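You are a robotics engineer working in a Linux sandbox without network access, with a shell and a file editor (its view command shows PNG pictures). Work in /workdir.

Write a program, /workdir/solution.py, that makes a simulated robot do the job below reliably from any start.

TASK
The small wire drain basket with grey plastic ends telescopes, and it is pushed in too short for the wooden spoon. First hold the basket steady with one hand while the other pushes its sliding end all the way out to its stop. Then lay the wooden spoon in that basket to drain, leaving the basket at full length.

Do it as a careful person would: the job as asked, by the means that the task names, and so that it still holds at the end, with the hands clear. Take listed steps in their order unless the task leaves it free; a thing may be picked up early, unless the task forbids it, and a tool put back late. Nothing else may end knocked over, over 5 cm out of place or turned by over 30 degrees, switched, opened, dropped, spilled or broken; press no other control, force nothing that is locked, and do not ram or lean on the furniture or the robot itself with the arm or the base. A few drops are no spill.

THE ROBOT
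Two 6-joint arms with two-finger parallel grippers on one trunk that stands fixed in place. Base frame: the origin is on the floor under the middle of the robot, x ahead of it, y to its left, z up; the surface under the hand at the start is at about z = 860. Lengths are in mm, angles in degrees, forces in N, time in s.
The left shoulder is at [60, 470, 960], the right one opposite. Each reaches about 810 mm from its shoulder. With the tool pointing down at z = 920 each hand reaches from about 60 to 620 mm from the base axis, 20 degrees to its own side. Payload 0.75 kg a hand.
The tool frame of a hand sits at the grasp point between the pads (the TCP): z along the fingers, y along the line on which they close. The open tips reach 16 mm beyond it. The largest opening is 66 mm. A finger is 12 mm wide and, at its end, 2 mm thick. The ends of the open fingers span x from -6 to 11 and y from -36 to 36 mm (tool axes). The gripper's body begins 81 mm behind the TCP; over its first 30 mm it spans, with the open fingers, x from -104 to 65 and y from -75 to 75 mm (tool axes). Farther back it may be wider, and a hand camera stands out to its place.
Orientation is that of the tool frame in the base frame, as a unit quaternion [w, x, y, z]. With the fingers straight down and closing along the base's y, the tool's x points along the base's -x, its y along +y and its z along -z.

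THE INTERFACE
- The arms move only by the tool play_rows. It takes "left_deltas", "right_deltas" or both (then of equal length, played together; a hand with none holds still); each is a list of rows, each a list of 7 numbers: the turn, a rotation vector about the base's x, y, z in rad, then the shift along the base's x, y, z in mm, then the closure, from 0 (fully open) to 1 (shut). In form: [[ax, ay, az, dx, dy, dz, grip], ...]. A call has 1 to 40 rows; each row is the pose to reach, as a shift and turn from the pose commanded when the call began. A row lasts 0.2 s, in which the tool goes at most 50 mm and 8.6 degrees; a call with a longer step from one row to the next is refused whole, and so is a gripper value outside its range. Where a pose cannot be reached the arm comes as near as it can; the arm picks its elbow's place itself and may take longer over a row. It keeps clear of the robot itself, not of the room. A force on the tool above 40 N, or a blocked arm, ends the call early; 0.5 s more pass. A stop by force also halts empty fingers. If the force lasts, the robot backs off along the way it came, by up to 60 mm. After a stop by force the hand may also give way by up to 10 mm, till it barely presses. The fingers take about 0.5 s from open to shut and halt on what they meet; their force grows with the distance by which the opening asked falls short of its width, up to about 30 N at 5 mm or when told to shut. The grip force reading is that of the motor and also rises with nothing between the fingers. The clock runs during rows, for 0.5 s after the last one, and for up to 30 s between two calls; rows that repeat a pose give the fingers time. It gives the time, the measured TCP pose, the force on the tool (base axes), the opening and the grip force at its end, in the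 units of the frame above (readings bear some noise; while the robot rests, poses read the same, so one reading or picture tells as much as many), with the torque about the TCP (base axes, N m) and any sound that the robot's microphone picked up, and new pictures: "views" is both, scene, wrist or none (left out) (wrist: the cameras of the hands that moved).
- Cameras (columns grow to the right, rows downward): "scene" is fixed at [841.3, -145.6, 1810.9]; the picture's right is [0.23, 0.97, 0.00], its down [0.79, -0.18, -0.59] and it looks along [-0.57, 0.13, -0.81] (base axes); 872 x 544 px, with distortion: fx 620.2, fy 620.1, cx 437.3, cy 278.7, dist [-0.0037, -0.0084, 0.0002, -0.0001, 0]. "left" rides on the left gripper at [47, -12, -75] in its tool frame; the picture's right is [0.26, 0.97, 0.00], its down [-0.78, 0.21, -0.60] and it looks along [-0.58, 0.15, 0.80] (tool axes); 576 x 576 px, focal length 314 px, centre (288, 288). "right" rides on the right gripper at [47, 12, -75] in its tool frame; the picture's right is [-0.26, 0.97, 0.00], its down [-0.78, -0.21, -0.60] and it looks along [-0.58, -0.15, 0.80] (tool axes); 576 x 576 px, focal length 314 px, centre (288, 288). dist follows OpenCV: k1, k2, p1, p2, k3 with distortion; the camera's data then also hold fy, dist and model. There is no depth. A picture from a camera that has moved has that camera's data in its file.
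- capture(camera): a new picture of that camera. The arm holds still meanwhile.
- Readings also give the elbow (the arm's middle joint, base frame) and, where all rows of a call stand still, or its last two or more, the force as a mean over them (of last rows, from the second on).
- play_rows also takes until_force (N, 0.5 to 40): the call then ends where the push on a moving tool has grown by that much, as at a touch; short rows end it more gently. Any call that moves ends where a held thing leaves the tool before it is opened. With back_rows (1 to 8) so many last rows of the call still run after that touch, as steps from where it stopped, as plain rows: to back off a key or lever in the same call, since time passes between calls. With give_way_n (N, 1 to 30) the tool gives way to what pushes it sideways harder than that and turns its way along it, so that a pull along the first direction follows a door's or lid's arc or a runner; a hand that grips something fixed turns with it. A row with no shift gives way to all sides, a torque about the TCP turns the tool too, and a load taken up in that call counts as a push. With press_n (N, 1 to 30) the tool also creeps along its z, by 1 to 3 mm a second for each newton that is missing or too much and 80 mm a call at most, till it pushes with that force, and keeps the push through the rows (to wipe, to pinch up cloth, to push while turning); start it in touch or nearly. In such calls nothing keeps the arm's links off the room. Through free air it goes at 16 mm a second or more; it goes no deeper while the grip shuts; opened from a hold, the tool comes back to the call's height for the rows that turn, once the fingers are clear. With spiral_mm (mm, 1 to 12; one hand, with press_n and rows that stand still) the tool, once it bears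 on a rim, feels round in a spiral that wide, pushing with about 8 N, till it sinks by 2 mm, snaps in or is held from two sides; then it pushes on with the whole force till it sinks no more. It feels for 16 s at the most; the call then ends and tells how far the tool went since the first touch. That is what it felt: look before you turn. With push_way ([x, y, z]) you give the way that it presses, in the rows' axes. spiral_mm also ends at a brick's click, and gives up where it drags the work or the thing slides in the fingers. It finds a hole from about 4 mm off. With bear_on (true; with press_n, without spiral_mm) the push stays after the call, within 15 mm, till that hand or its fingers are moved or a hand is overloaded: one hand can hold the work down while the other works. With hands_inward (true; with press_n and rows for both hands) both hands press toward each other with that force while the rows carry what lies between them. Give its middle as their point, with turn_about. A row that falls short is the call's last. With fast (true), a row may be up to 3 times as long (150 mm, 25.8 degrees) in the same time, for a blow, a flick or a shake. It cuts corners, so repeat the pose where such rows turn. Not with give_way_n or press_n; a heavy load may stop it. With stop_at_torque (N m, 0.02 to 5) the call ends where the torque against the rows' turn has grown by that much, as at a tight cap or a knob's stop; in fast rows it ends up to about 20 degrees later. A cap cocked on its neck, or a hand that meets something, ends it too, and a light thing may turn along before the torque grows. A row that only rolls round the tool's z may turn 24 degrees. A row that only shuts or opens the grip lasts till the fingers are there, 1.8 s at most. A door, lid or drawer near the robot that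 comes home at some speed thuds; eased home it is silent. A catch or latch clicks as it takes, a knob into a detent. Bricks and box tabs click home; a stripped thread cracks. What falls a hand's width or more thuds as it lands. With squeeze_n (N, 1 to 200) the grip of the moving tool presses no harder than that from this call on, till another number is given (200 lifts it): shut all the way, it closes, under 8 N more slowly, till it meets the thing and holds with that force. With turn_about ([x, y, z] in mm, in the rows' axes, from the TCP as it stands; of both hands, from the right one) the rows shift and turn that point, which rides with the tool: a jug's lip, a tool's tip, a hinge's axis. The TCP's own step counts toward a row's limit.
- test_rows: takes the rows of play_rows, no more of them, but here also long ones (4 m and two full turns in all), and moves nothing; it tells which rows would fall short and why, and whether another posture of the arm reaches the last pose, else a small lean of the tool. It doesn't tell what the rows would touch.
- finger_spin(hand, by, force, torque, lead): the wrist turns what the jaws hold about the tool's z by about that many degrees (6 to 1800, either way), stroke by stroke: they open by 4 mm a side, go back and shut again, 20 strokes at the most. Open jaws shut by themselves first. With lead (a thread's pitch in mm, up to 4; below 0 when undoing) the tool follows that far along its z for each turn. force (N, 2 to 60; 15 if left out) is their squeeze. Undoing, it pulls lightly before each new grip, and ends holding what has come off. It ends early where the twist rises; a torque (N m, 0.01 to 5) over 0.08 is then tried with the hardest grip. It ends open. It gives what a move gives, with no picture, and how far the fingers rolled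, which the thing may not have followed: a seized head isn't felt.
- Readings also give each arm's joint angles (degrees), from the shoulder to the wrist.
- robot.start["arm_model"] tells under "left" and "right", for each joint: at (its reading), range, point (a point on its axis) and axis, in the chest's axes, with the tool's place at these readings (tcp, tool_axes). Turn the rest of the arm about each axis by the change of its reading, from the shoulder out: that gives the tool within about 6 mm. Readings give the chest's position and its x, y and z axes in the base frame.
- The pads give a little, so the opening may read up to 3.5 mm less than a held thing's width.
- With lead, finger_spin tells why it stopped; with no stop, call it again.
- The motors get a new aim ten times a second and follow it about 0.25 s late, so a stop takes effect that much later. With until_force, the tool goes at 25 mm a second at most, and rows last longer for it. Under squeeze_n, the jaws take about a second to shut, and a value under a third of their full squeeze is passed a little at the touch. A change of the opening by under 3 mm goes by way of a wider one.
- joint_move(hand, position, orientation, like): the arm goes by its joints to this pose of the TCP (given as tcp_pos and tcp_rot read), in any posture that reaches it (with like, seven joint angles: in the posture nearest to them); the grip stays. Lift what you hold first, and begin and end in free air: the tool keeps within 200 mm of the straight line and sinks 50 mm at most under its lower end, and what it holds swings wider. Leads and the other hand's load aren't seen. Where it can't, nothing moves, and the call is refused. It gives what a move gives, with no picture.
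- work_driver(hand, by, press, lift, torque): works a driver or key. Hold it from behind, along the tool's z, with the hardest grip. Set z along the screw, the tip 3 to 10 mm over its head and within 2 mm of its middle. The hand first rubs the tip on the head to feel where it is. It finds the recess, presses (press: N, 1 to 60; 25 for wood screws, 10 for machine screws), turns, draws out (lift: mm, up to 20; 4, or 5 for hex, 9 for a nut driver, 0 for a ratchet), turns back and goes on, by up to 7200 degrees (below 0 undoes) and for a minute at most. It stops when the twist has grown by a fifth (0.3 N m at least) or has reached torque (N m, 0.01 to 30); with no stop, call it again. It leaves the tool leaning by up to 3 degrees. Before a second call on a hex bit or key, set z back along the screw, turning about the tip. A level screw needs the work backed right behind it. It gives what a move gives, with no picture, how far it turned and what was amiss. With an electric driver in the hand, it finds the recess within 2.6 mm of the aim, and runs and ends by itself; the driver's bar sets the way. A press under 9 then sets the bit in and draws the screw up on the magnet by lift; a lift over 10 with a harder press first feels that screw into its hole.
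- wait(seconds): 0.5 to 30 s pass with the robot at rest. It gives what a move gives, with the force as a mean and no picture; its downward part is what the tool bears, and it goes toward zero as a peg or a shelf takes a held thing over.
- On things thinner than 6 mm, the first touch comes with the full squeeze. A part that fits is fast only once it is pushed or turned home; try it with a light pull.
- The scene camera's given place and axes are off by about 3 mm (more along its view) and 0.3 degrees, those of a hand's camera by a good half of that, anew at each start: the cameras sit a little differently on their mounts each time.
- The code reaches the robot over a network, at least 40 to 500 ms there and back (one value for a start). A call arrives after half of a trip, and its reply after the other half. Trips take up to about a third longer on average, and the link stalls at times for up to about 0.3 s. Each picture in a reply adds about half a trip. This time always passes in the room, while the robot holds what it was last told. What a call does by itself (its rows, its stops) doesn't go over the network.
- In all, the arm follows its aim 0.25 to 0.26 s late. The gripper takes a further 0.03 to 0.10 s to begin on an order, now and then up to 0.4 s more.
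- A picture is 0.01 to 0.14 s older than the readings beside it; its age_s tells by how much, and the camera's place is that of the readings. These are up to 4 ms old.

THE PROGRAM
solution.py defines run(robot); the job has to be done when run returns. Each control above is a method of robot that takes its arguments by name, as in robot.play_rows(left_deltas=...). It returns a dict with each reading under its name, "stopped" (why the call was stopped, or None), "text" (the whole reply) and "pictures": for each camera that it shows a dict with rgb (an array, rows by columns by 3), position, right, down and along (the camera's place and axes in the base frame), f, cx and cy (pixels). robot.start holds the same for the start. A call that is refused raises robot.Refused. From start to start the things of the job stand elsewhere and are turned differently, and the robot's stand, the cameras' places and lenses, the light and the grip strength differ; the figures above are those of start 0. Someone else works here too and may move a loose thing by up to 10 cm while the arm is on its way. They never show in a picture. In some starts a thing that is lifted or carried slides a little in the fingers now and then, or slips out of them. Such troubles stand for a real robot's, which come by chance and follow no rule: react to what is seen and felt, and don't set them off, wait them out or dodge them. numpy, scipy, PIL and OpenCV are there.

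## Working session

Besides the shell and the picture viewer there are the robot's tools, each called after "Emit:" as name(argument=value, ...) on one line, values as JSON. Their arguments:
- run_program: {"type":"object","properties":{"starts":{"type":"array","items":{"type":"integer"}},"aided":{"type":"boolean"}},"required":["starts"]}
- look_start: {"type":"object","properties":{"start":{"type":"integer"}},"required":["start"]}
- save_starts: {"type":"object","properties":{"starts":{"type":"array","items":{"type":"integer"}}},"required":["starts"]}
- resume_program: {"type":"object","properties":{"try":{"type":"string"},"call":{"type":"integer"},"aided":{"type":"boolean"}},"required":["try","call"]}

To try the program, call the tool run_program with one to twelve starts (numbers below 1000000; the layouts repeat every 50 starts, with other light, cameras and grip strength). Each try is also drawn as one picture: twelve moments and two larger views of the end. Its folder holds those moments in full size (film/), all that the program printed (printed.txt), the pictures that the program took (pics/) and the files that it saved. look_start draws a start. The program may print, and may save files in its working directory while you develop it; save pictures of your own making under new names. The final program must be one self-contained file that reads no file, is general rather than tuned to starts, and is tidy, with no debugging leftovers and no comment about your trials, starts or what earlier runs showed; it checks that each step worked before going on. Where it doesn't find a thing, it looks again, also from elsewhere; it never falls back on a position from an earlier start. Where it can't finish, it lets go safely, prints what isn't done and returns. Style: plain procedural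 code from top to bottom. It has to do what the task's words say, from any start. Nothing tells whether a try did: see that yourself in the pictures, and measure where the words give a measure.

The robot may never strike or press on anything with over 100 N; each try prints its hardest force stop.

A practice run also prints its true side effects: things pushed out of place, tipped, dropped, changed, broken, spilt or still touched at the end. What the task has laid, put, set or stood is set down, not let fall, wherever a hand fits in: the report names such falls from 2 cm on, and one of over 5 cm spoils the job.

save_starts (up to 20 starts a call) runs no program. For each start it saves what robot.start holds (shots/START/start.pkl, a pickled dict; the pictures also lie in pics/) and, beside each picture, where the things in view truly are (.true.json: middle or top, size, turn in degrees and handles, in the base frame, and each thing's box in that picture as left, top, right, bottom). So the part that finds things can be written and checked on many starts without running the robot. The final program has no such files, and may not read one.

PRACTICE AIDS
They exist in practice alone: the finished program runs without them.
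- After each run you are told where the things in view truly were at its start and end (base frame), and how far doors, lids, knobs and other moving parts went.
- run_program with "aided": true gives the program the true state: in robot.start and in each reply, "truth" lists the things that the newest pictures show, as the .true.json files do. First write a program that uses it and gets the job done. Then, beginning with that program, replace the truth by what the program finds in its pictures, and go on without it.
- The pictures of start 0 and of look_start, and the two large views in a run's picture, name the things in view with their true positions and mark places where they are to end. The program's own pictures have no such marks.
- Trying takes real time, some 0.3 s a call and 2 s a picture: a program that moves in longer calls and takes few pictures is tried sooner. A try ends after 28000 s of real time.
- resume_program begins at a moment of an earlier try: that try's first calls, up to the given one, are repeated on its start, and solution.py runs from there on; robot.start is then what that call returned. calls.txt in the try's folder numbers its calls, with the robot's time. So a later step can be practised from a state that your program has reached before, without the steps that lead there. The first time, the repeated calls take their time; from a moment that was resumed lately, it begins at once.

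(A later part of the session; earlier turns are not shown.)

Emit:
run_program(starts=[89,139,158,208,169,64,80,76,53,67,87,81], aided=true)

```text
start 89: the program ran to its end; ended at 269 s after 132 calls; force stops 0; side effects: none; picture: runs/023_start89/film.png
truly, at the start (base frame, mm): drain basket middle [390.0, 210.0, 900.0], turned -78.0 degrees; drain basket sliding end middle [411.0, 113.0, 894.0], slid to -0.0 (shut 0.0, open 110.0); wooden spoon middle [298.0, -135.0, 869.0], turned -93.0 degrees; drain basket top [399.0, 169.0, 871.0], turned -78.0 degrees; toaster browning dial middle [602.0, -60.0, 898.0], turned to 100.0 degrees (shut 0.0, open 250.0); toaster cancel button middle [605.0, 0.0, 898.0], slid to -0.0 (shut 0.0, open 2.0)
truly, at the end (base frame, mm): drain basket middle [388.0, 207.0, 900.0], turned -79.0 degrees; drain basket sliding end middle [429.0, 2.0, 894.0], slid to 110.0 (shut 0.0, open 110.0); wooden spoon middle [409.0, 88.0, 878.0], turned 79.0 degrees; drain basket top [396.0, 166.0, 871.0], turned -79.0 degrees; slice of bread middle [580.0, 466.0, 873.0]; bread plate middle [580.0, 465.0, 870.0], turned 180.0 degrees; dishcloth middle [534.0, 631.0, 863.0]; small plate middle [547.0, -400.0, 876.0], turned -160.0 degrees; small plate middle [548.0, -400.0, 870.0], turned 180.0 degrees
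truly, parts that move: drain basket sliding end slides from 0 (shut) to 110 (open) mm: -0 at the start, -0.3 to 110 on the way, 110 at the end; toaster browning dial turns from 0 (shut) to 250 (open) degrees: 100 at the start, 100 to 100 on the way, 100 at the end; toaster cancel button slides from 0 (shut) to 2 (open) mm: -0 at the start, -0 to -0 on the way, -0 at the end; tea drawer slides from 0 (shut) to 420 (open) mm: 0 at the start, 0 to 0 on the way, 0 at the end; toaster lever slides from 0 (shut) to 76 (open) mm: -0 at the start, -0 to -0 on the way, -0 at the end; cup drawer slides from 0 (shut) to 420 (open) mm: 0 at the start, 0 to 0 on the way, 0 at the end

start 139: the program ran to its end; ended at 307 s after 128 calls; force stops 0; side effects: none; picture: runs/023_start139/film.png
truly, at the start (base frame, mm): drain basket middle [391.0, 210.0, 900.0], turned -78.0 degrees; drain basket sliding end middle [411.0, 113.0, 894.0], slid to -0.0 (shut 0.0, open 110.0); wooden spoon middle [298.0, -135.0, 869.0], turned -93.0 degrees; drain basket top [399.0, 169.0, 871.0], turned -78.0 degrees; toaster browning dial middle [602.0, -60.0, 898.0], turned to 100.0 degrees (shut 0.0, open 250.0); toaster cancel button middle [605.0, 0.0, 898.0], slid to -0.0 (shut 0.0, open 2.0); rice jar lid middle [735.0, 125.0, 1002.0], turned 180.0 degrees
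truly, at the end (base frame, mm): drain basket middle [390.0, 208.0, 900.0], turned -78.0 degrees; drain basket sliding end middle [433.0, 3.0, 894.0], slid to 110.0 (shut 0.0, open 110.0); wooden spoon middle [413.0, 91.0, 878.0], turned 82.0 degrees; drain basket top [399.0, 166.0, 871.0], turned -78.0 degrees; small plate middle [547.0, -400.0, 876.0], turned -160.0 degrees; small plate middle [548.0, -400.0, 870.0], turned 180.0 degrees; slice of bread middle [580.0, 466.0, 873.0]; bread plate middle [580.0, 465.0, 870.0], turned 180.0 degrees; dishcloth middle [534.0, 630.0, 863.0]
truly, parts that move: drain basket sliding end slides from 0 (shut) to 110 (open) mm: -0 at the start, -0.1 to 110 on the way, 110 at the end; toaster browning dial turns from 0 (shut) to 250 (open) degrees: 100 at the start, 100 to 100 on the way, 100 at the end; toaster cancel button slides from 0 (shut) to 2 (open) mm: -0 at the start, -0 to -0 on the way, -0 at the end; tea drawer slides from 0 (shut) to 420 (open) mm: 0 at the start, 0 to 0 on the way, 0 at the end; toaster lever slides from 0 (shut) to 76 (open) mm: -0 at the start, -0 to -0 on the way, -0 at the end

start 158: the program ran to its end; ended at 328 s after 139 calls; force stops 0; side effects: none; picture: runs/023_start158/film.png
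truly, at the start (base frame, mm): drain basket middle [491.0, 225.0, 900.0], turned 13.0 degrees; drain basket sliding end middle [587.0, 247.0, 894.0], slid to -0.0 (shut 0.0, open 110.0); wooden spoon middle [296.0, -61.0, 869.0], turned -99.0 degrees; drain basket top [532.0, 234.0, 871.0], turned 13.0 degrees; small plate middle [597.0, -350.0, 876.0], turned -160.0 degrees; slice of bread middle [630.0, 516.0, 873.0]; small plate middle [598.0, -350.0, 870.0], turned 180.0 degrees; bread plate middle [630.0, 515.0, 870.0], turned 180.0 degrees
truly, at the end (base frame, mm): drain basket middle [471.0, 198.0, 900.0], turned 24.0 degrees; drain basket sliding end middle [662.0, 283.0, 894.0], slid to 110.0 (shut 0.0, open 110.0); wooden spoon middle [573.0, 240.0, 877.0], turned 23.0 degrees; drain basket top [509.0, 215.0, 871.0], turned 24.0 degrees; small plate middle [597.0, -350.0, 876.0], turned -160.0 degrees; small plate middle [598.0, -350.0, 870.0], turned 180.0 degrees
truly, parts that move: drain basket sliding end slides from 0 (shut) to 110 (open) mm: -0 at the start, -0.1 to 110 on the way, 110 at the end; toaster lever slides from 0 (shut) to 76 (open) mm: -0 at the start, -0 to -0 on the way, -0 at the end; toaster cancel button slides from 0 (shut) to 2 (open) mm: -0 at the start, -0 to -0 on the way, -0 at the end; toaster browning dial turns from 0 (shut) to 250 (open) degrees: 100 at the start, 100 to 100 on the way, 100 at the end

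start 208: the program ran to its end; ended at 440 s after 163 calls; force stops 0; side effects: rice bowl was pushed out of place; picture: runs/023_start208/film.png
truly, at the start (base frame, mm): drain basket middle [491.0, 225.0, 900.0], turned 13.0 degrees; drain basket sliding end middle [587.0, 247.0, 894.0], slid to -0.0 (shut 0.0, open 110.0); wooden spoon middle [296.0, -61.0, 869.0], turned -99.0 degrees; drain basket top [532.0, 234.0, 871.0], turned 13.0 degrees; small plate middle [597.0, -350.0, 876.0], turned -160.0 degrees; small plate middle [598.0, -350.0, 870.0], turned 180.0 degrees
truly, at the end (base frame, mm): drain basket middle [489.0, 246.0, 901.0], turned 21.0 degrees; drain basket sliding end middle [684.0, 322.0, 895.0], slid to 110.0 (shut 0.0, open 110.0); wooden spoon middle [396.0, 138.0, 869.0], turned -33.0 degrees; drain basket top [529.0, 261.0, 872.0], turned 21.0 degrees; slice of bread middle [630.0, 516.0, 873.0]; bread plate middle [630.0, 515.0, 870.0], turned 180.0 degrees; dishcloth middle [584.0, 681.0, 863.0]
truly, parts that move: drain basket sliding end slides from 0 (shut) to 110 (open) mm: -0 at the start, -0.3 to 110 on the way, 110 at the end; toaster lever slides from 0 (shut) to 76 (open) mm: -0 at the start, -0 to -0 on the way, -0 at the end; toaster cancel button slides from 0 (shut) to 2 (open) mm: -0 at the start, -0 to -0 on the way, -0 at the end; toaster browning dial turns from 0 (shut) to 250 (open) degrees: 100 at the start, 100 to 100 on the way, 100 at the end

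start 169: the program ran to its end; ended at 351 s after 166 calls; force stops 0; side effects: none; picture: runs/023_start169/film.png
truly, at the start (base frame, mm): drain basket middle [411.0, 96.0, 900.0], turned -32.0 degrees; drain basket sliding end middle [495.0, 43.0, 894.0], slid to -0.0 (shut 0.0, open 110.0); wooden spoon middle [285.0, -213.0, 869.0], turned -44.0 degrees; drain basket top [447.0, 73.0, 871.0], turned -32.0 degrees; toaster cancel button middle [605.0, -100.0, 898.0], slid to -0.0 (shut 0.0, open 2.0); toaster browning dial middle [601.0, -160.0, 898.0], turned to 100.0 degrees (shut 0.0, open 250.0)
truly, at the end (base frame, mm): drain basket middle [376.0, 97.0, 900.0], turned -9.0 degrees; drain basket sliding end middle [582.0, 66.0, 894.0], slid to 110.0 (shut 0.0, open 110.0); wooden spoon middle [474.0, 75.0, 877.0], turned -8.0 degrees; drain basket top [417.0, 91.0, 871.0], turned -9.0 degrees; small plate middle [547.0, -500.0, 876.0], turned -160.0 degrees; dishcloth middle [534.0, 530.0, 863.0]; small plate middle [548.0, -500.0, 870.0], turned 180.0 degrees; slice of bread middle [580.0, 366.0, 873.0]; bread plate middle [580.0, 365.0, 870.0], turned 180.0 degrees
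truly, parts that move: drain basket sliding end slides from 0 (shut) to 110 (open) mm: -0 at the start, -0.3 to 110 on the way, 110 at the end; toaster cancel button slides from 0 (shut) to 2 (open) mm: -0 at the start, -0 to -0 on the way, -0 at the end; toaster browning dial turns from 0 (shut) to 250 (open) degrees: 100 at the start, 100 to 100 on the way, 100 at the end; toaster lever slides from 0 (shut) to 76 (open) mm: -0 at the start, -0 to -0 on the way, -0 at the end; tea drawer slides from 0 (shut) to 420 (open) mm: 0 at the start, 0 to 0 on the way, 0 at the end

start 64: the program ran to its end; ended at 348 s after 150 calls; force stops 0; side effects: none; picture: runs/023_start64/film.png
truly, at the start (base frame, mm): drain basket middle [453.0, 80.0, 900.0], turned -104.0 degrees; drain basket sliding end middle [430.0, -16.0, 894.0], slid to -0.0 (shut 0.0, open 110.0); wooden spoon middle [276.0, -164.0, 869.0], turned -90.0 degrees; drain basket top [443.0, 39.0, 871.0], turned -104.0 degrees; toaster cancel button middle [605.0, -50.0, 898.0], slid to -0.0 (shut 0.0, open 2.0); toaster browning dial middle [601.0, -110.0, 898.0], turned to 100.0 degrees (shut 0.0, open 250.0); small plate middle [547.0, -450.0, 876.0], turned -160.0 degrees
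truly, at the end (base frame, mm): drain basket middle [446.0, 75.0, 900.0], turned -105.0 degrees; drain basket sliding end middle [393.0, -127.0, 894.0], slid to 110.0 (shut 0.0, open 110.0); wooden spoon middle [422.0, -10.0, 877.0], turned -92.0 degrees; drain basket top [436.0, 34.0, 871.0], turned -105.0 degrees; small plate middle [547.0, -450.0, 876.0], turned -160.0 degrees; small plate middle [548.0, -450.0, 870.0], turned 180.0 degrees; dishcloth middle [534.0, 580.0, 863.0]; slice of bread middle [580.0, 416.0, 873.0]; bread plate middle [580.0, 415.0, 870.0], turned 180.0 degrees
truly, parts that move: drain basket sliding end slides from 0 (shut) to 110 (open) mm: -0 at the start, -0.4 to 110 on the way, 110 at the end; toaster cancel button slides from 0 (shut) to 2 (open) mm: -0 at the start, -0 to -0 on the way, -0 at the end; toaster browning dial turns from 0 (shut) to 250 (open) degrees: 100 at the start, 100 to 100 on the way, 100 at the end; tea drawer slides from 0 (shut) to 420 (open) mm: 0 at the start, 0 to 0 on the way, 0 at the end; toaster lever slides from 0 (shut) to 76 (open) mm: -0 at the start, -0 to -0 on the way, -0 at the end

start 80: the program ran to its end; ended at 194 s after 93 calls; force stops 0; side effects: none; picture: runs/023_start80/film.png
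truly, at the start (base frame, mm): drain basket middle [453.0, 82.0, 900.0], turned -83.0 degrees; drain basket sliding end middle [466.0, -16.0, 894.0], slid to -0.0 (shut 0.0, open 110.0); wooden spoon middle [282.0, -150.0, 869.0], turned -94.0 degrees; drain basket top [459.0, 40.0, 871.0], turned -83.0 degrees; toaster browning dial middle [602.0, -110.0, 898.0], turned to 100.0 degrees (shut 0.0, open 250.0); toaster cancel button middle [605.0, -50.0, 898.0], slid to -0.0 (shut 0.0, open 2.0); small plate middle [547.0, -450.0, 876.0], turned -160.0 degrees; toaster lever middle [711.0, -80.0, 986.0], slid to -0.0 (shut 0.0, open 76.0); small plate middle [548.0, -450.0, 870.0], turned 180.0 degrees
truly, at the end (base frame, mm): drain basket middle [448.0, 75.0, 900.0], turned -83.0 degrees; drain basket sliding end middle [472.0, -133.0, 894.0], slid to 110.0 (shut 0.0, open 110.0); wooden spoon middle [445.0, -48.0, 879.0], turned -88.0 degrees; drain basket top [452.0, 33.0, 871.0], turned -83.0 degrees; small plate middle [547.0, -450.0, 876.0], turned -160.0 degrees; small plate middle [548.0, -450.0, 870.0], turned 180.0 degrees; bread plate middle [580.0, 415.0, 870.0], turned 180.0 degrees
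truly, parts that move: drain basket sliding end slides from 0 (shut) to 110 (open) mm: -0 at the start, -0.2 to 110 on the way, 110 at the end; toaster browning dial turns from 0 (shut) to 250 (open) degrees: 100 at the start, 100 to 100 on the way, 100 at the end; toaster cancel button slides from 0 (shut) to 2 (open) mm: -0 at the start, -0 to -0 on the way, -0 at the end; toaster lever slides from 0 (shut) to 76 (open) mm: -0 at the start, -0 to -0 on the way, -0 at the end

start 76: the program ran to its end; ended at 277 s after 132 calls; force stops 0; side effects: none; picture: runs/023_start76/film.png
truly, at the start (base frame, mm): drain basket middle [476.0, 100.0, 900.0], turned 127.0 degrees; drain basket sliding end middle [415.0, 179.0, 894.0], slid to -0.0 (shut 0.0, open 110.0); wooden spoon middle [333.0, -239.0, 869.0], turned -102.0 degrees; drain basket top [450.0, 134.0, 871.0], turned 127.0 degrees; slice of bread middle [630.0, 416.0, 873.0]; bread plate middle [630.0, 415.0, 870.0], turned 180.0 degrees; toaster cancel button middle [655.0, -50.0, 898.0], slid to -0.0 (shut 0.0, open 2.0); toaster browning dial middle [651.0, -110.0, 898.0], turned to 100.0 degrees (shut 0.0, open 250.0)
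truly, at the end (base frame, mm): drain basket middle [473.0, 100.0, 900.0], turned 128.0 degrees; drain basket sliding end middle [345.0, 266.0, 894.0], slid to 110.0 (shut 0.0, open 110.0); wooden spoon middle [408.0, 179.0, 876.0], turned -51.0 degrees; drain basket top [447.0, 134.0, 871.0], turned 128.0 degrees; dishcloth middle [584.0, 580.0, 863.0]; slice of bread middle [630.0, 416.0, 873.0]; bread plate middle [630.0, 415.0, 870.0], turned 180.0 degrees
truly, parts that move: drain basket sliding end slides from 0 (shut) to 110 (open) mm: -0 at the start, -0 to 110 on the way, 110 at the end; toaster cancel button slides from 0 (shut) to 2 (open) mm: -0 at the start, -0 to -0 on the way, -0 at the end; toaster browning dial turns from 0 (shut) to 250 (open) degrees: 100 at the start, 100 to 100 on the way, 100 at the end; toaster lever slides from 0 (shut) to 76 (open) mm: -0 at the start, -0 to -0 on the way, -0 at the end; tea drawer slides from 0 (shut) to 420 (open) mm: 0 at the start, 0 to 0 on the way, 0 at the end

start 53: the program ran to its end; ended at 279 s after 108 calls; force stops 0; side effects: none; picture: runs/023_start53/film.png
truly, at the start (base frame, mm): drain basket middle [439.0, 174.0, 900.0], turned -175.0 degrees; drain basket sliding end middle [340.0, 165.0, 894.0], slid to -0.0 (shut 0.0, open 110.0); wooden spoon middle [278.0, -109.0, 869.0], turned -120.0 degrees; drain basket top [397.0, 171.0, 871.0], turned -175.0 degrees; small plate middle [547.0, -400.0, 876.0], turned -160.0 degrees; small plate middle [548.0, -400.0, 870.0], turned 180.0 degrees; slice of bread middle [580.0, 466.0, 873.0]; bread plate middle [580.0, 465.0, 870.0], turned 180.0 degrees
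truly, at the end (base frame, mm): drain basket middle [486.0, 128.0, 900.0], turned 178.0 degrees; drain basket sliding end middle [278.0, 137.0, 894.0], slid to 110.0 (shut 0.0, open 110.0); wooden spoon middle [388.0, 142.0, 878.0], turned 8.0 degrees; drain basket top [444.0, 130.0, 871.0], turned 178.0 degrees; small plate middle [547.0, -400.0, 876.0], turned -160.0 degrees; small plate middle [548.0, -400.0, 870.0], turned 180.0 degrees; slice of bread middle [580.0, 466.0, 873.0]; bread plate middle [580.0, 465.0, 870.0], turned 180.0 degrees; dishcloth middle [534.0, 631.0, 863.0]
truly, parts that move: drain basket sliding end slides from 0 (shut) to 110 (open) mm: -0 at the start, -0 to 110 on the way, 110 at the end; toaster lever slides from 0 (shut) to 76 (open) mm: -0 at the start, -0 to -0 on the way, -0 at the end; tea drawer slides from 0 (shut) to 420 (open) mm: 0 at the start, 0 to 0 on the way, 0 at the end; toaster cancel button slides from 0 (shut) to 2 (open) mm: -0 at the start, -0 to -0 on the way, -0 at the end; toaster browning dial turns from 0 (shut) to 250 (open) degrees: 100 at the start, 100 to 100 on the way, 100 at the end

start 67: the program ran to its end; ended at 257 s after 124 calls; force stops 0; side effects: none; picture: runs/023_start67/film.png
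truly, at the start (base frame, mm): drain basket middle [389.0, 153.0, 900.0], turned -162.0 degrees; drain basket sliding end middle [295.0, 121.0, 894.0], slid to 0.0 (shut 0.0, open 110.0); wooden spoon middle [244.0, -125.0, 869.0], turned -78.0 degrees; drain basket top [349.0, 139.0, 871.0], turned -162.0 degrees; small plate middle [547.0, -350.0, 876.0], turned -160.0 degrees; small plate middle [548.0, -350.0, 870.0], turned 180.0 degrees
truly, at the end (base frame, mm): drain basket middle [395.0, 151.0, 900.0], turned -161.0 degrees; drain basket sliding end middle [196.0, 85.0, 892.0], slid to 110.0 (shut 0.0, open 110.0); wooden spoon middle [279.0, 107.0, 877.0], turned 35.0 degrees; drain basket top [355.0, 138.0, 870.0], turned -161.0 degrees; small plate middle [547.0, -350.0, 876.0], turned -160.0 degrees; small plate middle [548.0, -350.0, 870.0], turned 180.0 degrees; slice of bread middle [580.0, 516.0, 873.0]; bread plate middle [580.0, 515.0, 870.0], turned 180.0 degrees
truly, parts that move: drain basket sliding end slides from 0 (shut) to 110 (open) mm: 0 at the start, 0 to 110 on the way, 110 at the end; toaster lever slides from 0 (shut) to 76 (open) mm: -0 at the start, -0 to -0 on the way, -0 at the end; toaster cancel button slides from 0 (shut) to 2 (open) mm: -0 at the start, -0 to -0 on the way, -0 at the end; tea drawer slides from 0 (shut) to 420 (open) mm: 0 at the start, 0 to 0 on the way, 0 at the end; toaster browning dial turns from 0 (shut) to 250 (open) degrees: 100 at the start, 100 to 100 on the way, 100 at the end

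start 87: the program ran to its end; ended at 221 s after 88 calls; force stops 0; side effects: none; picture: runs/023_start87/film.png
truly, at the start (base frame, mm): drain basket middle [493.0, 120.0, 900.0], turned 179.0 degrees; drain basket sliding end middle [394.0, 122.0, 894.0], slid to -0.0 (shut 0.0, open 110.0); wooden spoon middle [291.0, -167.0, 869.0], turned -67.0 degrees; drain basket top [451.0, 121.0, 871.0], turned 179.0 degrees; toaster cancel button middle [605.0, -50.0, 898.0], slid to -0.0 (shut 0.0, open 2.0); toaster browning dial middle [602.0, -110.0, 898.0], turned to 100.0 degrees (shut 0.0, open 250.0); slice of bread middle [580.0, 416.0, 873.0]; bread plate middle [580.0, 415.0, 870.0], turned 180.0 degrees
truly, at the end (base frame, mm): drain basket middle [497.0, 114.0, 900.0], turned 179.0 degrees; drain basket sliding end middle [289.0, 119.0, 894.0], slid to 110.0 (shut 0.0, open 110.0); wooden spoon middle [399.0, 112.0, 876.0], turned -1.0 degrees; drain basket top [455.0, 115.0, 871.0], turned 179.0 degrees; small plate middle [547.0, -450.0, 876.0], turned -160.0 degrees; small plate middle [548.0, -450.0, 870.0], turned 180.0 degrees; slice of bread middle [580.0, 416.0, 873.0]; bread plate middle [580.0, 415.0, 870.0], turned 180.0 degrees
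truly, parts that move: drain basket sliding end slides from 0 (shut) to 110 (open) mm: -0 at the start, -0 to 110 on the way, 110 at the end; toaster cancel button slides from 0 (shut) to 2 (open) mm: -0 at the start, -0 to -0 on the way, -0 at the end; toaster browning dial turns from 0 (shut) to 250 (open) degrees: 100 at the start, 100 to 100 on the way, 100 at the end; toaster lever slides from 0 (shut) to 76 (open) mm: -0 at the start, -0 to -0 on the way, -0 at the end; tea drawer slides from 0 (shut) to 420 (open) mm: 0 at the start, 0 to 0 on the way, 0 at the end

start 81: the program ran to its end; ended at 304 s after 115 calls; force stops 0; side effects: none; picture: runs/023_start81/film.png
truly, at the start (base frame, mm): drain basket middle [487.0, 139.0, 900.0], turned -127.0 degrees; drain basket sliding end middle [428.0, 59.0, 894.0], slid to -0.0 (shut 0.0, open 110.0); wooden spoon middle [311.0, -204.0, 869.0], turned -91.0 degrees; drain basket top [462.0, 105.0, 871.0], turned -127.0 degrees; toaster browning dial middle [651.0, -110.0, 898.0], turned to 100.0 degrees (shut 0.0, open 250.0)
truly, at the end (base frame, mm): drain basket middle [483.0, 138.0, 900.0], turned -128.0 degrees; drain basket sliding end middle [356.0, -28.0, 894.0], slid to 110.0 (shut 0.0, open 110.0); wooden spoon middle [417.0, 35.0, 878.0], turned -116.0 degrees; drain basket top [458.0, 104.0, 871.0], turned -128.0 degrees; small plate middle [597.0, -450.0, 876.0], turned -160.0 degrees; small plate middle [598.0, -450.0, 870.0], turned 180.0 degrees
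truly, parts that move: drain basket sliding end slides from 0 (shut) to 110 (open) mm: -0 at the start, -0.1 to 110 on the way, 110 at the end; toaster browning dial turns from 0 (shut) to 250 (open) degrees: 100 at the start, 100 to 100 on the way, 100 at the end; tea drawer slides from 0 (shut) to 420 (open) mm: 0 at the start, 0 to 0 on the way, 0 at the end; toaster cancel button slides from 0 (shut) to 2 (open) mm: -0 at the start, -0 to -0 on the way, -0 at the end; toaster lever slides from 0 (shut) to 76 (open) mm: -0 at the start, -0 to -0 on the way, -0 at the end
```

```bash
cd /workdir; ls; ls runs | tail -30; wc -l src/*.py; cat runs/023_start208/printed.txt | tail -30; ls runs/023_start208
```

```text
dev
pics
runs
shots
solution.py
src
src_015
src_021
src_old
start0
021_start72
021_start73
021_start74
021_start77
021_start82
021_start86
022_start100
022_start102
022_start108
022_start112
022_start119
022_start122
022_start124
022_start127
022_start129
022_start132
022_start39
022_start88
023_start139
023_start158
023_start169
023_start208
023_start53
023_start64
023_start67
023_start76
023_start80
023_start81
023_start87
023_start89
   73 src/a_head.py
  299 src/b_see.py
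  159 src/c_move.py
  341 src/d_plan.py
   90 src/e_plan2.py
  395 src/f_job.py
 1357 total
calls.txt
debug.txt
film
film.png
log.pkl
notes.pkl
pics
printed.txt
solution.py
```

```bash
cd /workdir; grep -vE "^\s+\[[0-9]+\]|touch|  again" runs/023_start208/debug.txt | cut -c1-260 | head -150
```

```text
find_basket [494.3 225.4 13.3 -0.0 0.0 0.0 0.0] 0.89  | B491,225,13,-0 S296,-61,869,-99,0
displaced 0.00 1 
find_spoon [303.8 -59.0 -98.7 0.0 0.0 0.0 0.0] 0.93 
locate h basket_shape [495.8 233.6 13.2 0.0 -10.7 -1.0 1.4] 0.80 
room -30.40 
room then 34.99 0.56 
extend right 8.10 26 [-24.0 0.0 12.0] 
locate h basket_shape [498.0 220.0 12.3 0.0 -4.4 1.9 2.4] 0.82 
locate h basket_shape [496.0 222.5 12.4 0.0 -0.2 1.0 2.3] 0.81 
locate h basket_shape [495.7 222.3 12.2 0.0 0.3 0.8 2.3] 0.86 
held 29.40  | B492,225,13,-0 S296,-61,869,-99,0
locate h basket_shape [475.0 227.2 24.9 0.0 -2.9 1.0 -0.3] 0.85  | B471,223,24,-0 S296,-61,869,-99,0
locate h basket_shape [475.3 226.0 24.7 0.0 -2.6 1.2 0.1] 0.77 
  push -4.03 6.35 0.88  | B472,223,24,110 S296,-61,869,-99,0
  push -3.40 0.62 2.47  | B475,221,24,110 S296,-61,869,-99,0
  backed 1.29  | B473,222,24,110 S296,-61,869,-99,0
find_basket [476.9 222.9 24.4 109.7 0.0 0.0 0.0] 0.81  | B473,223,24,110 S296,-61,869,-99,0
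displaced 0.41 1 
locate h basket_shape [474.8 227.7 24.6 109.5 -3.9 0.5 0.2] 0.90 
find_spoon [303.8 -58.9 -98.7 0.0 0.0 0.0 0.0] 0.93 
move left 0.61 True [-23.3 0.0 17.1] [0.2 0.0 -1.0] [97.5 0.0 11.0] 
locate h spoon_shape [306.0 -51.1 -98.6 0.0 -0.6 -0.3 0.3] 0.96 
locate h spoon_shape [304.7 -53.0 -98.8 0.0 -0.3 -0.1 -0.1] 0.94 
locate h spoon_shape [304.4 -54.7 -98.9 0.0 -0.5 0.4 0.1] 0.93 
gripped 16.10  | B473,223,24,110 S299,-61,869,-99,0
lifted 16.00  | B473,223,24,110 S315,-59,948,-99,1
      TEXT heard: thud / stopped in row 13 (left hand): the held thing left the tool; the commanded pose is now the measured one
released False  | B626,246,42,102 S423,178,869,-3,0
find_basket [629.5 249.6 42.4 102.3 0.0 0.0 0.0] 0.66 
displaced 2.75 1 
locate h basket_shape [626.1 252.5 42.9 101.6 -6.3 0.1 -0.0] 0.86 
find_spoon [425.7 184.5 -3.4 0.0 0.0 0.0 0.0] 0.81 
locate h basket_shape [631.4 251.0 42.3 101.6 -5.7 -0.2 1.2] 0.88 
room -25.49 
room then -26.24 0.76 
extend left 47.73 sh [-147.2 11.8 -29.1] 
locate h basket_shape [627.7 250.3 43.5 101.6 -2.2 1.7 0.5] 0.83 
locate h basket_shape [627.1 249.8 43.1 101.6 -2.2 1.8 0.2] 0.81 
locate h basket_shape [627.2 249.5 42.8 101.6 -3.0 1.9 0.1] 0.77 
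held 31.50  | B627,246,42,101 S423,178,869,-3,0
find_basket [482.8 262.3 15.4 101.2 0.0 0.0 0.0] 0.84  | B479,261,15,101 S398,143,869,-30,0
displaced 0.81 1 
locate h basket_shape [482.0 263.0 15.9 101.0 -4.0 1.3 0.7] 0.91 
find_spoon [402.7 148.4 -30.1 0.0 0.0 0.0 0.0] 0.84 
locate h basket_shape [485.3 263.7 15.3 101.0 -5.4 0.5 1.4] 0.80 
room -0.67 
room then 4.43 0.57 
extend right 13.18 26 [11.4 -13.0 3.9] 
locate h basket_shape [486.4 258.8 14.9 101.0 -7.7 2.8 2.5] 0.64 
locate h basket_shape [484.5 262.3 14.9 101.0 -1.6 1.9 2.2] 0.64 
locate h basket_shape [484.0 261.8 15.0 101.0 -0.6 1.5 2.2] 0.67 
held 27.60  | B479,261,15,101 S398,142,869,-30,0
locate h basket_shape [499.8 244.6 20.6 101.0 0.1 1.4 2.1] 0.81  | B490,247,19,101 S396,138,869,-33,0
locate h basket_shape [494.5 246.5 20.1 101.0 -3.0 0.8 0.8] 0.76  | B489,247,20,101 S396,138,869,-33,0
  push -10.83 0.90 3.29  | B493,244,20,103 S396,138,869,-33,0
  push -6.62 4.21 3.54  | B493,244,20,107 S396,138,869,-33,0
  push -3.70 2.93 5.00  | B495,244,20,110 S396,138,869,-33,0
  push -4.01 -0.31 8.44  | B499,242,20,110 S396,138,869,-33,0
  push -4.34 -0.33 11.10  | B502,240,20,110 S396,138,869,-33,0
  backed 4.66  | B492,246,21,110 S396,138,869,-33,0
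find_basket [493.3 247.9 21.7 109.7 0.0 0.0 0.0] 0.81  | B489,246,21,110 S396,138,869,-33,0
displaced 0.57 1 
locate h basket_shape [491.5 252.2 22.2 109.6 -3.5 -0.1 0.3] 0.87 
find_spoon [400.2 143.6 -33.0 0.0 0.0 0.0 0.0] 0.84 
Not done: laying the spoon in the basket. The spoon lies where neither hand can take it.
```

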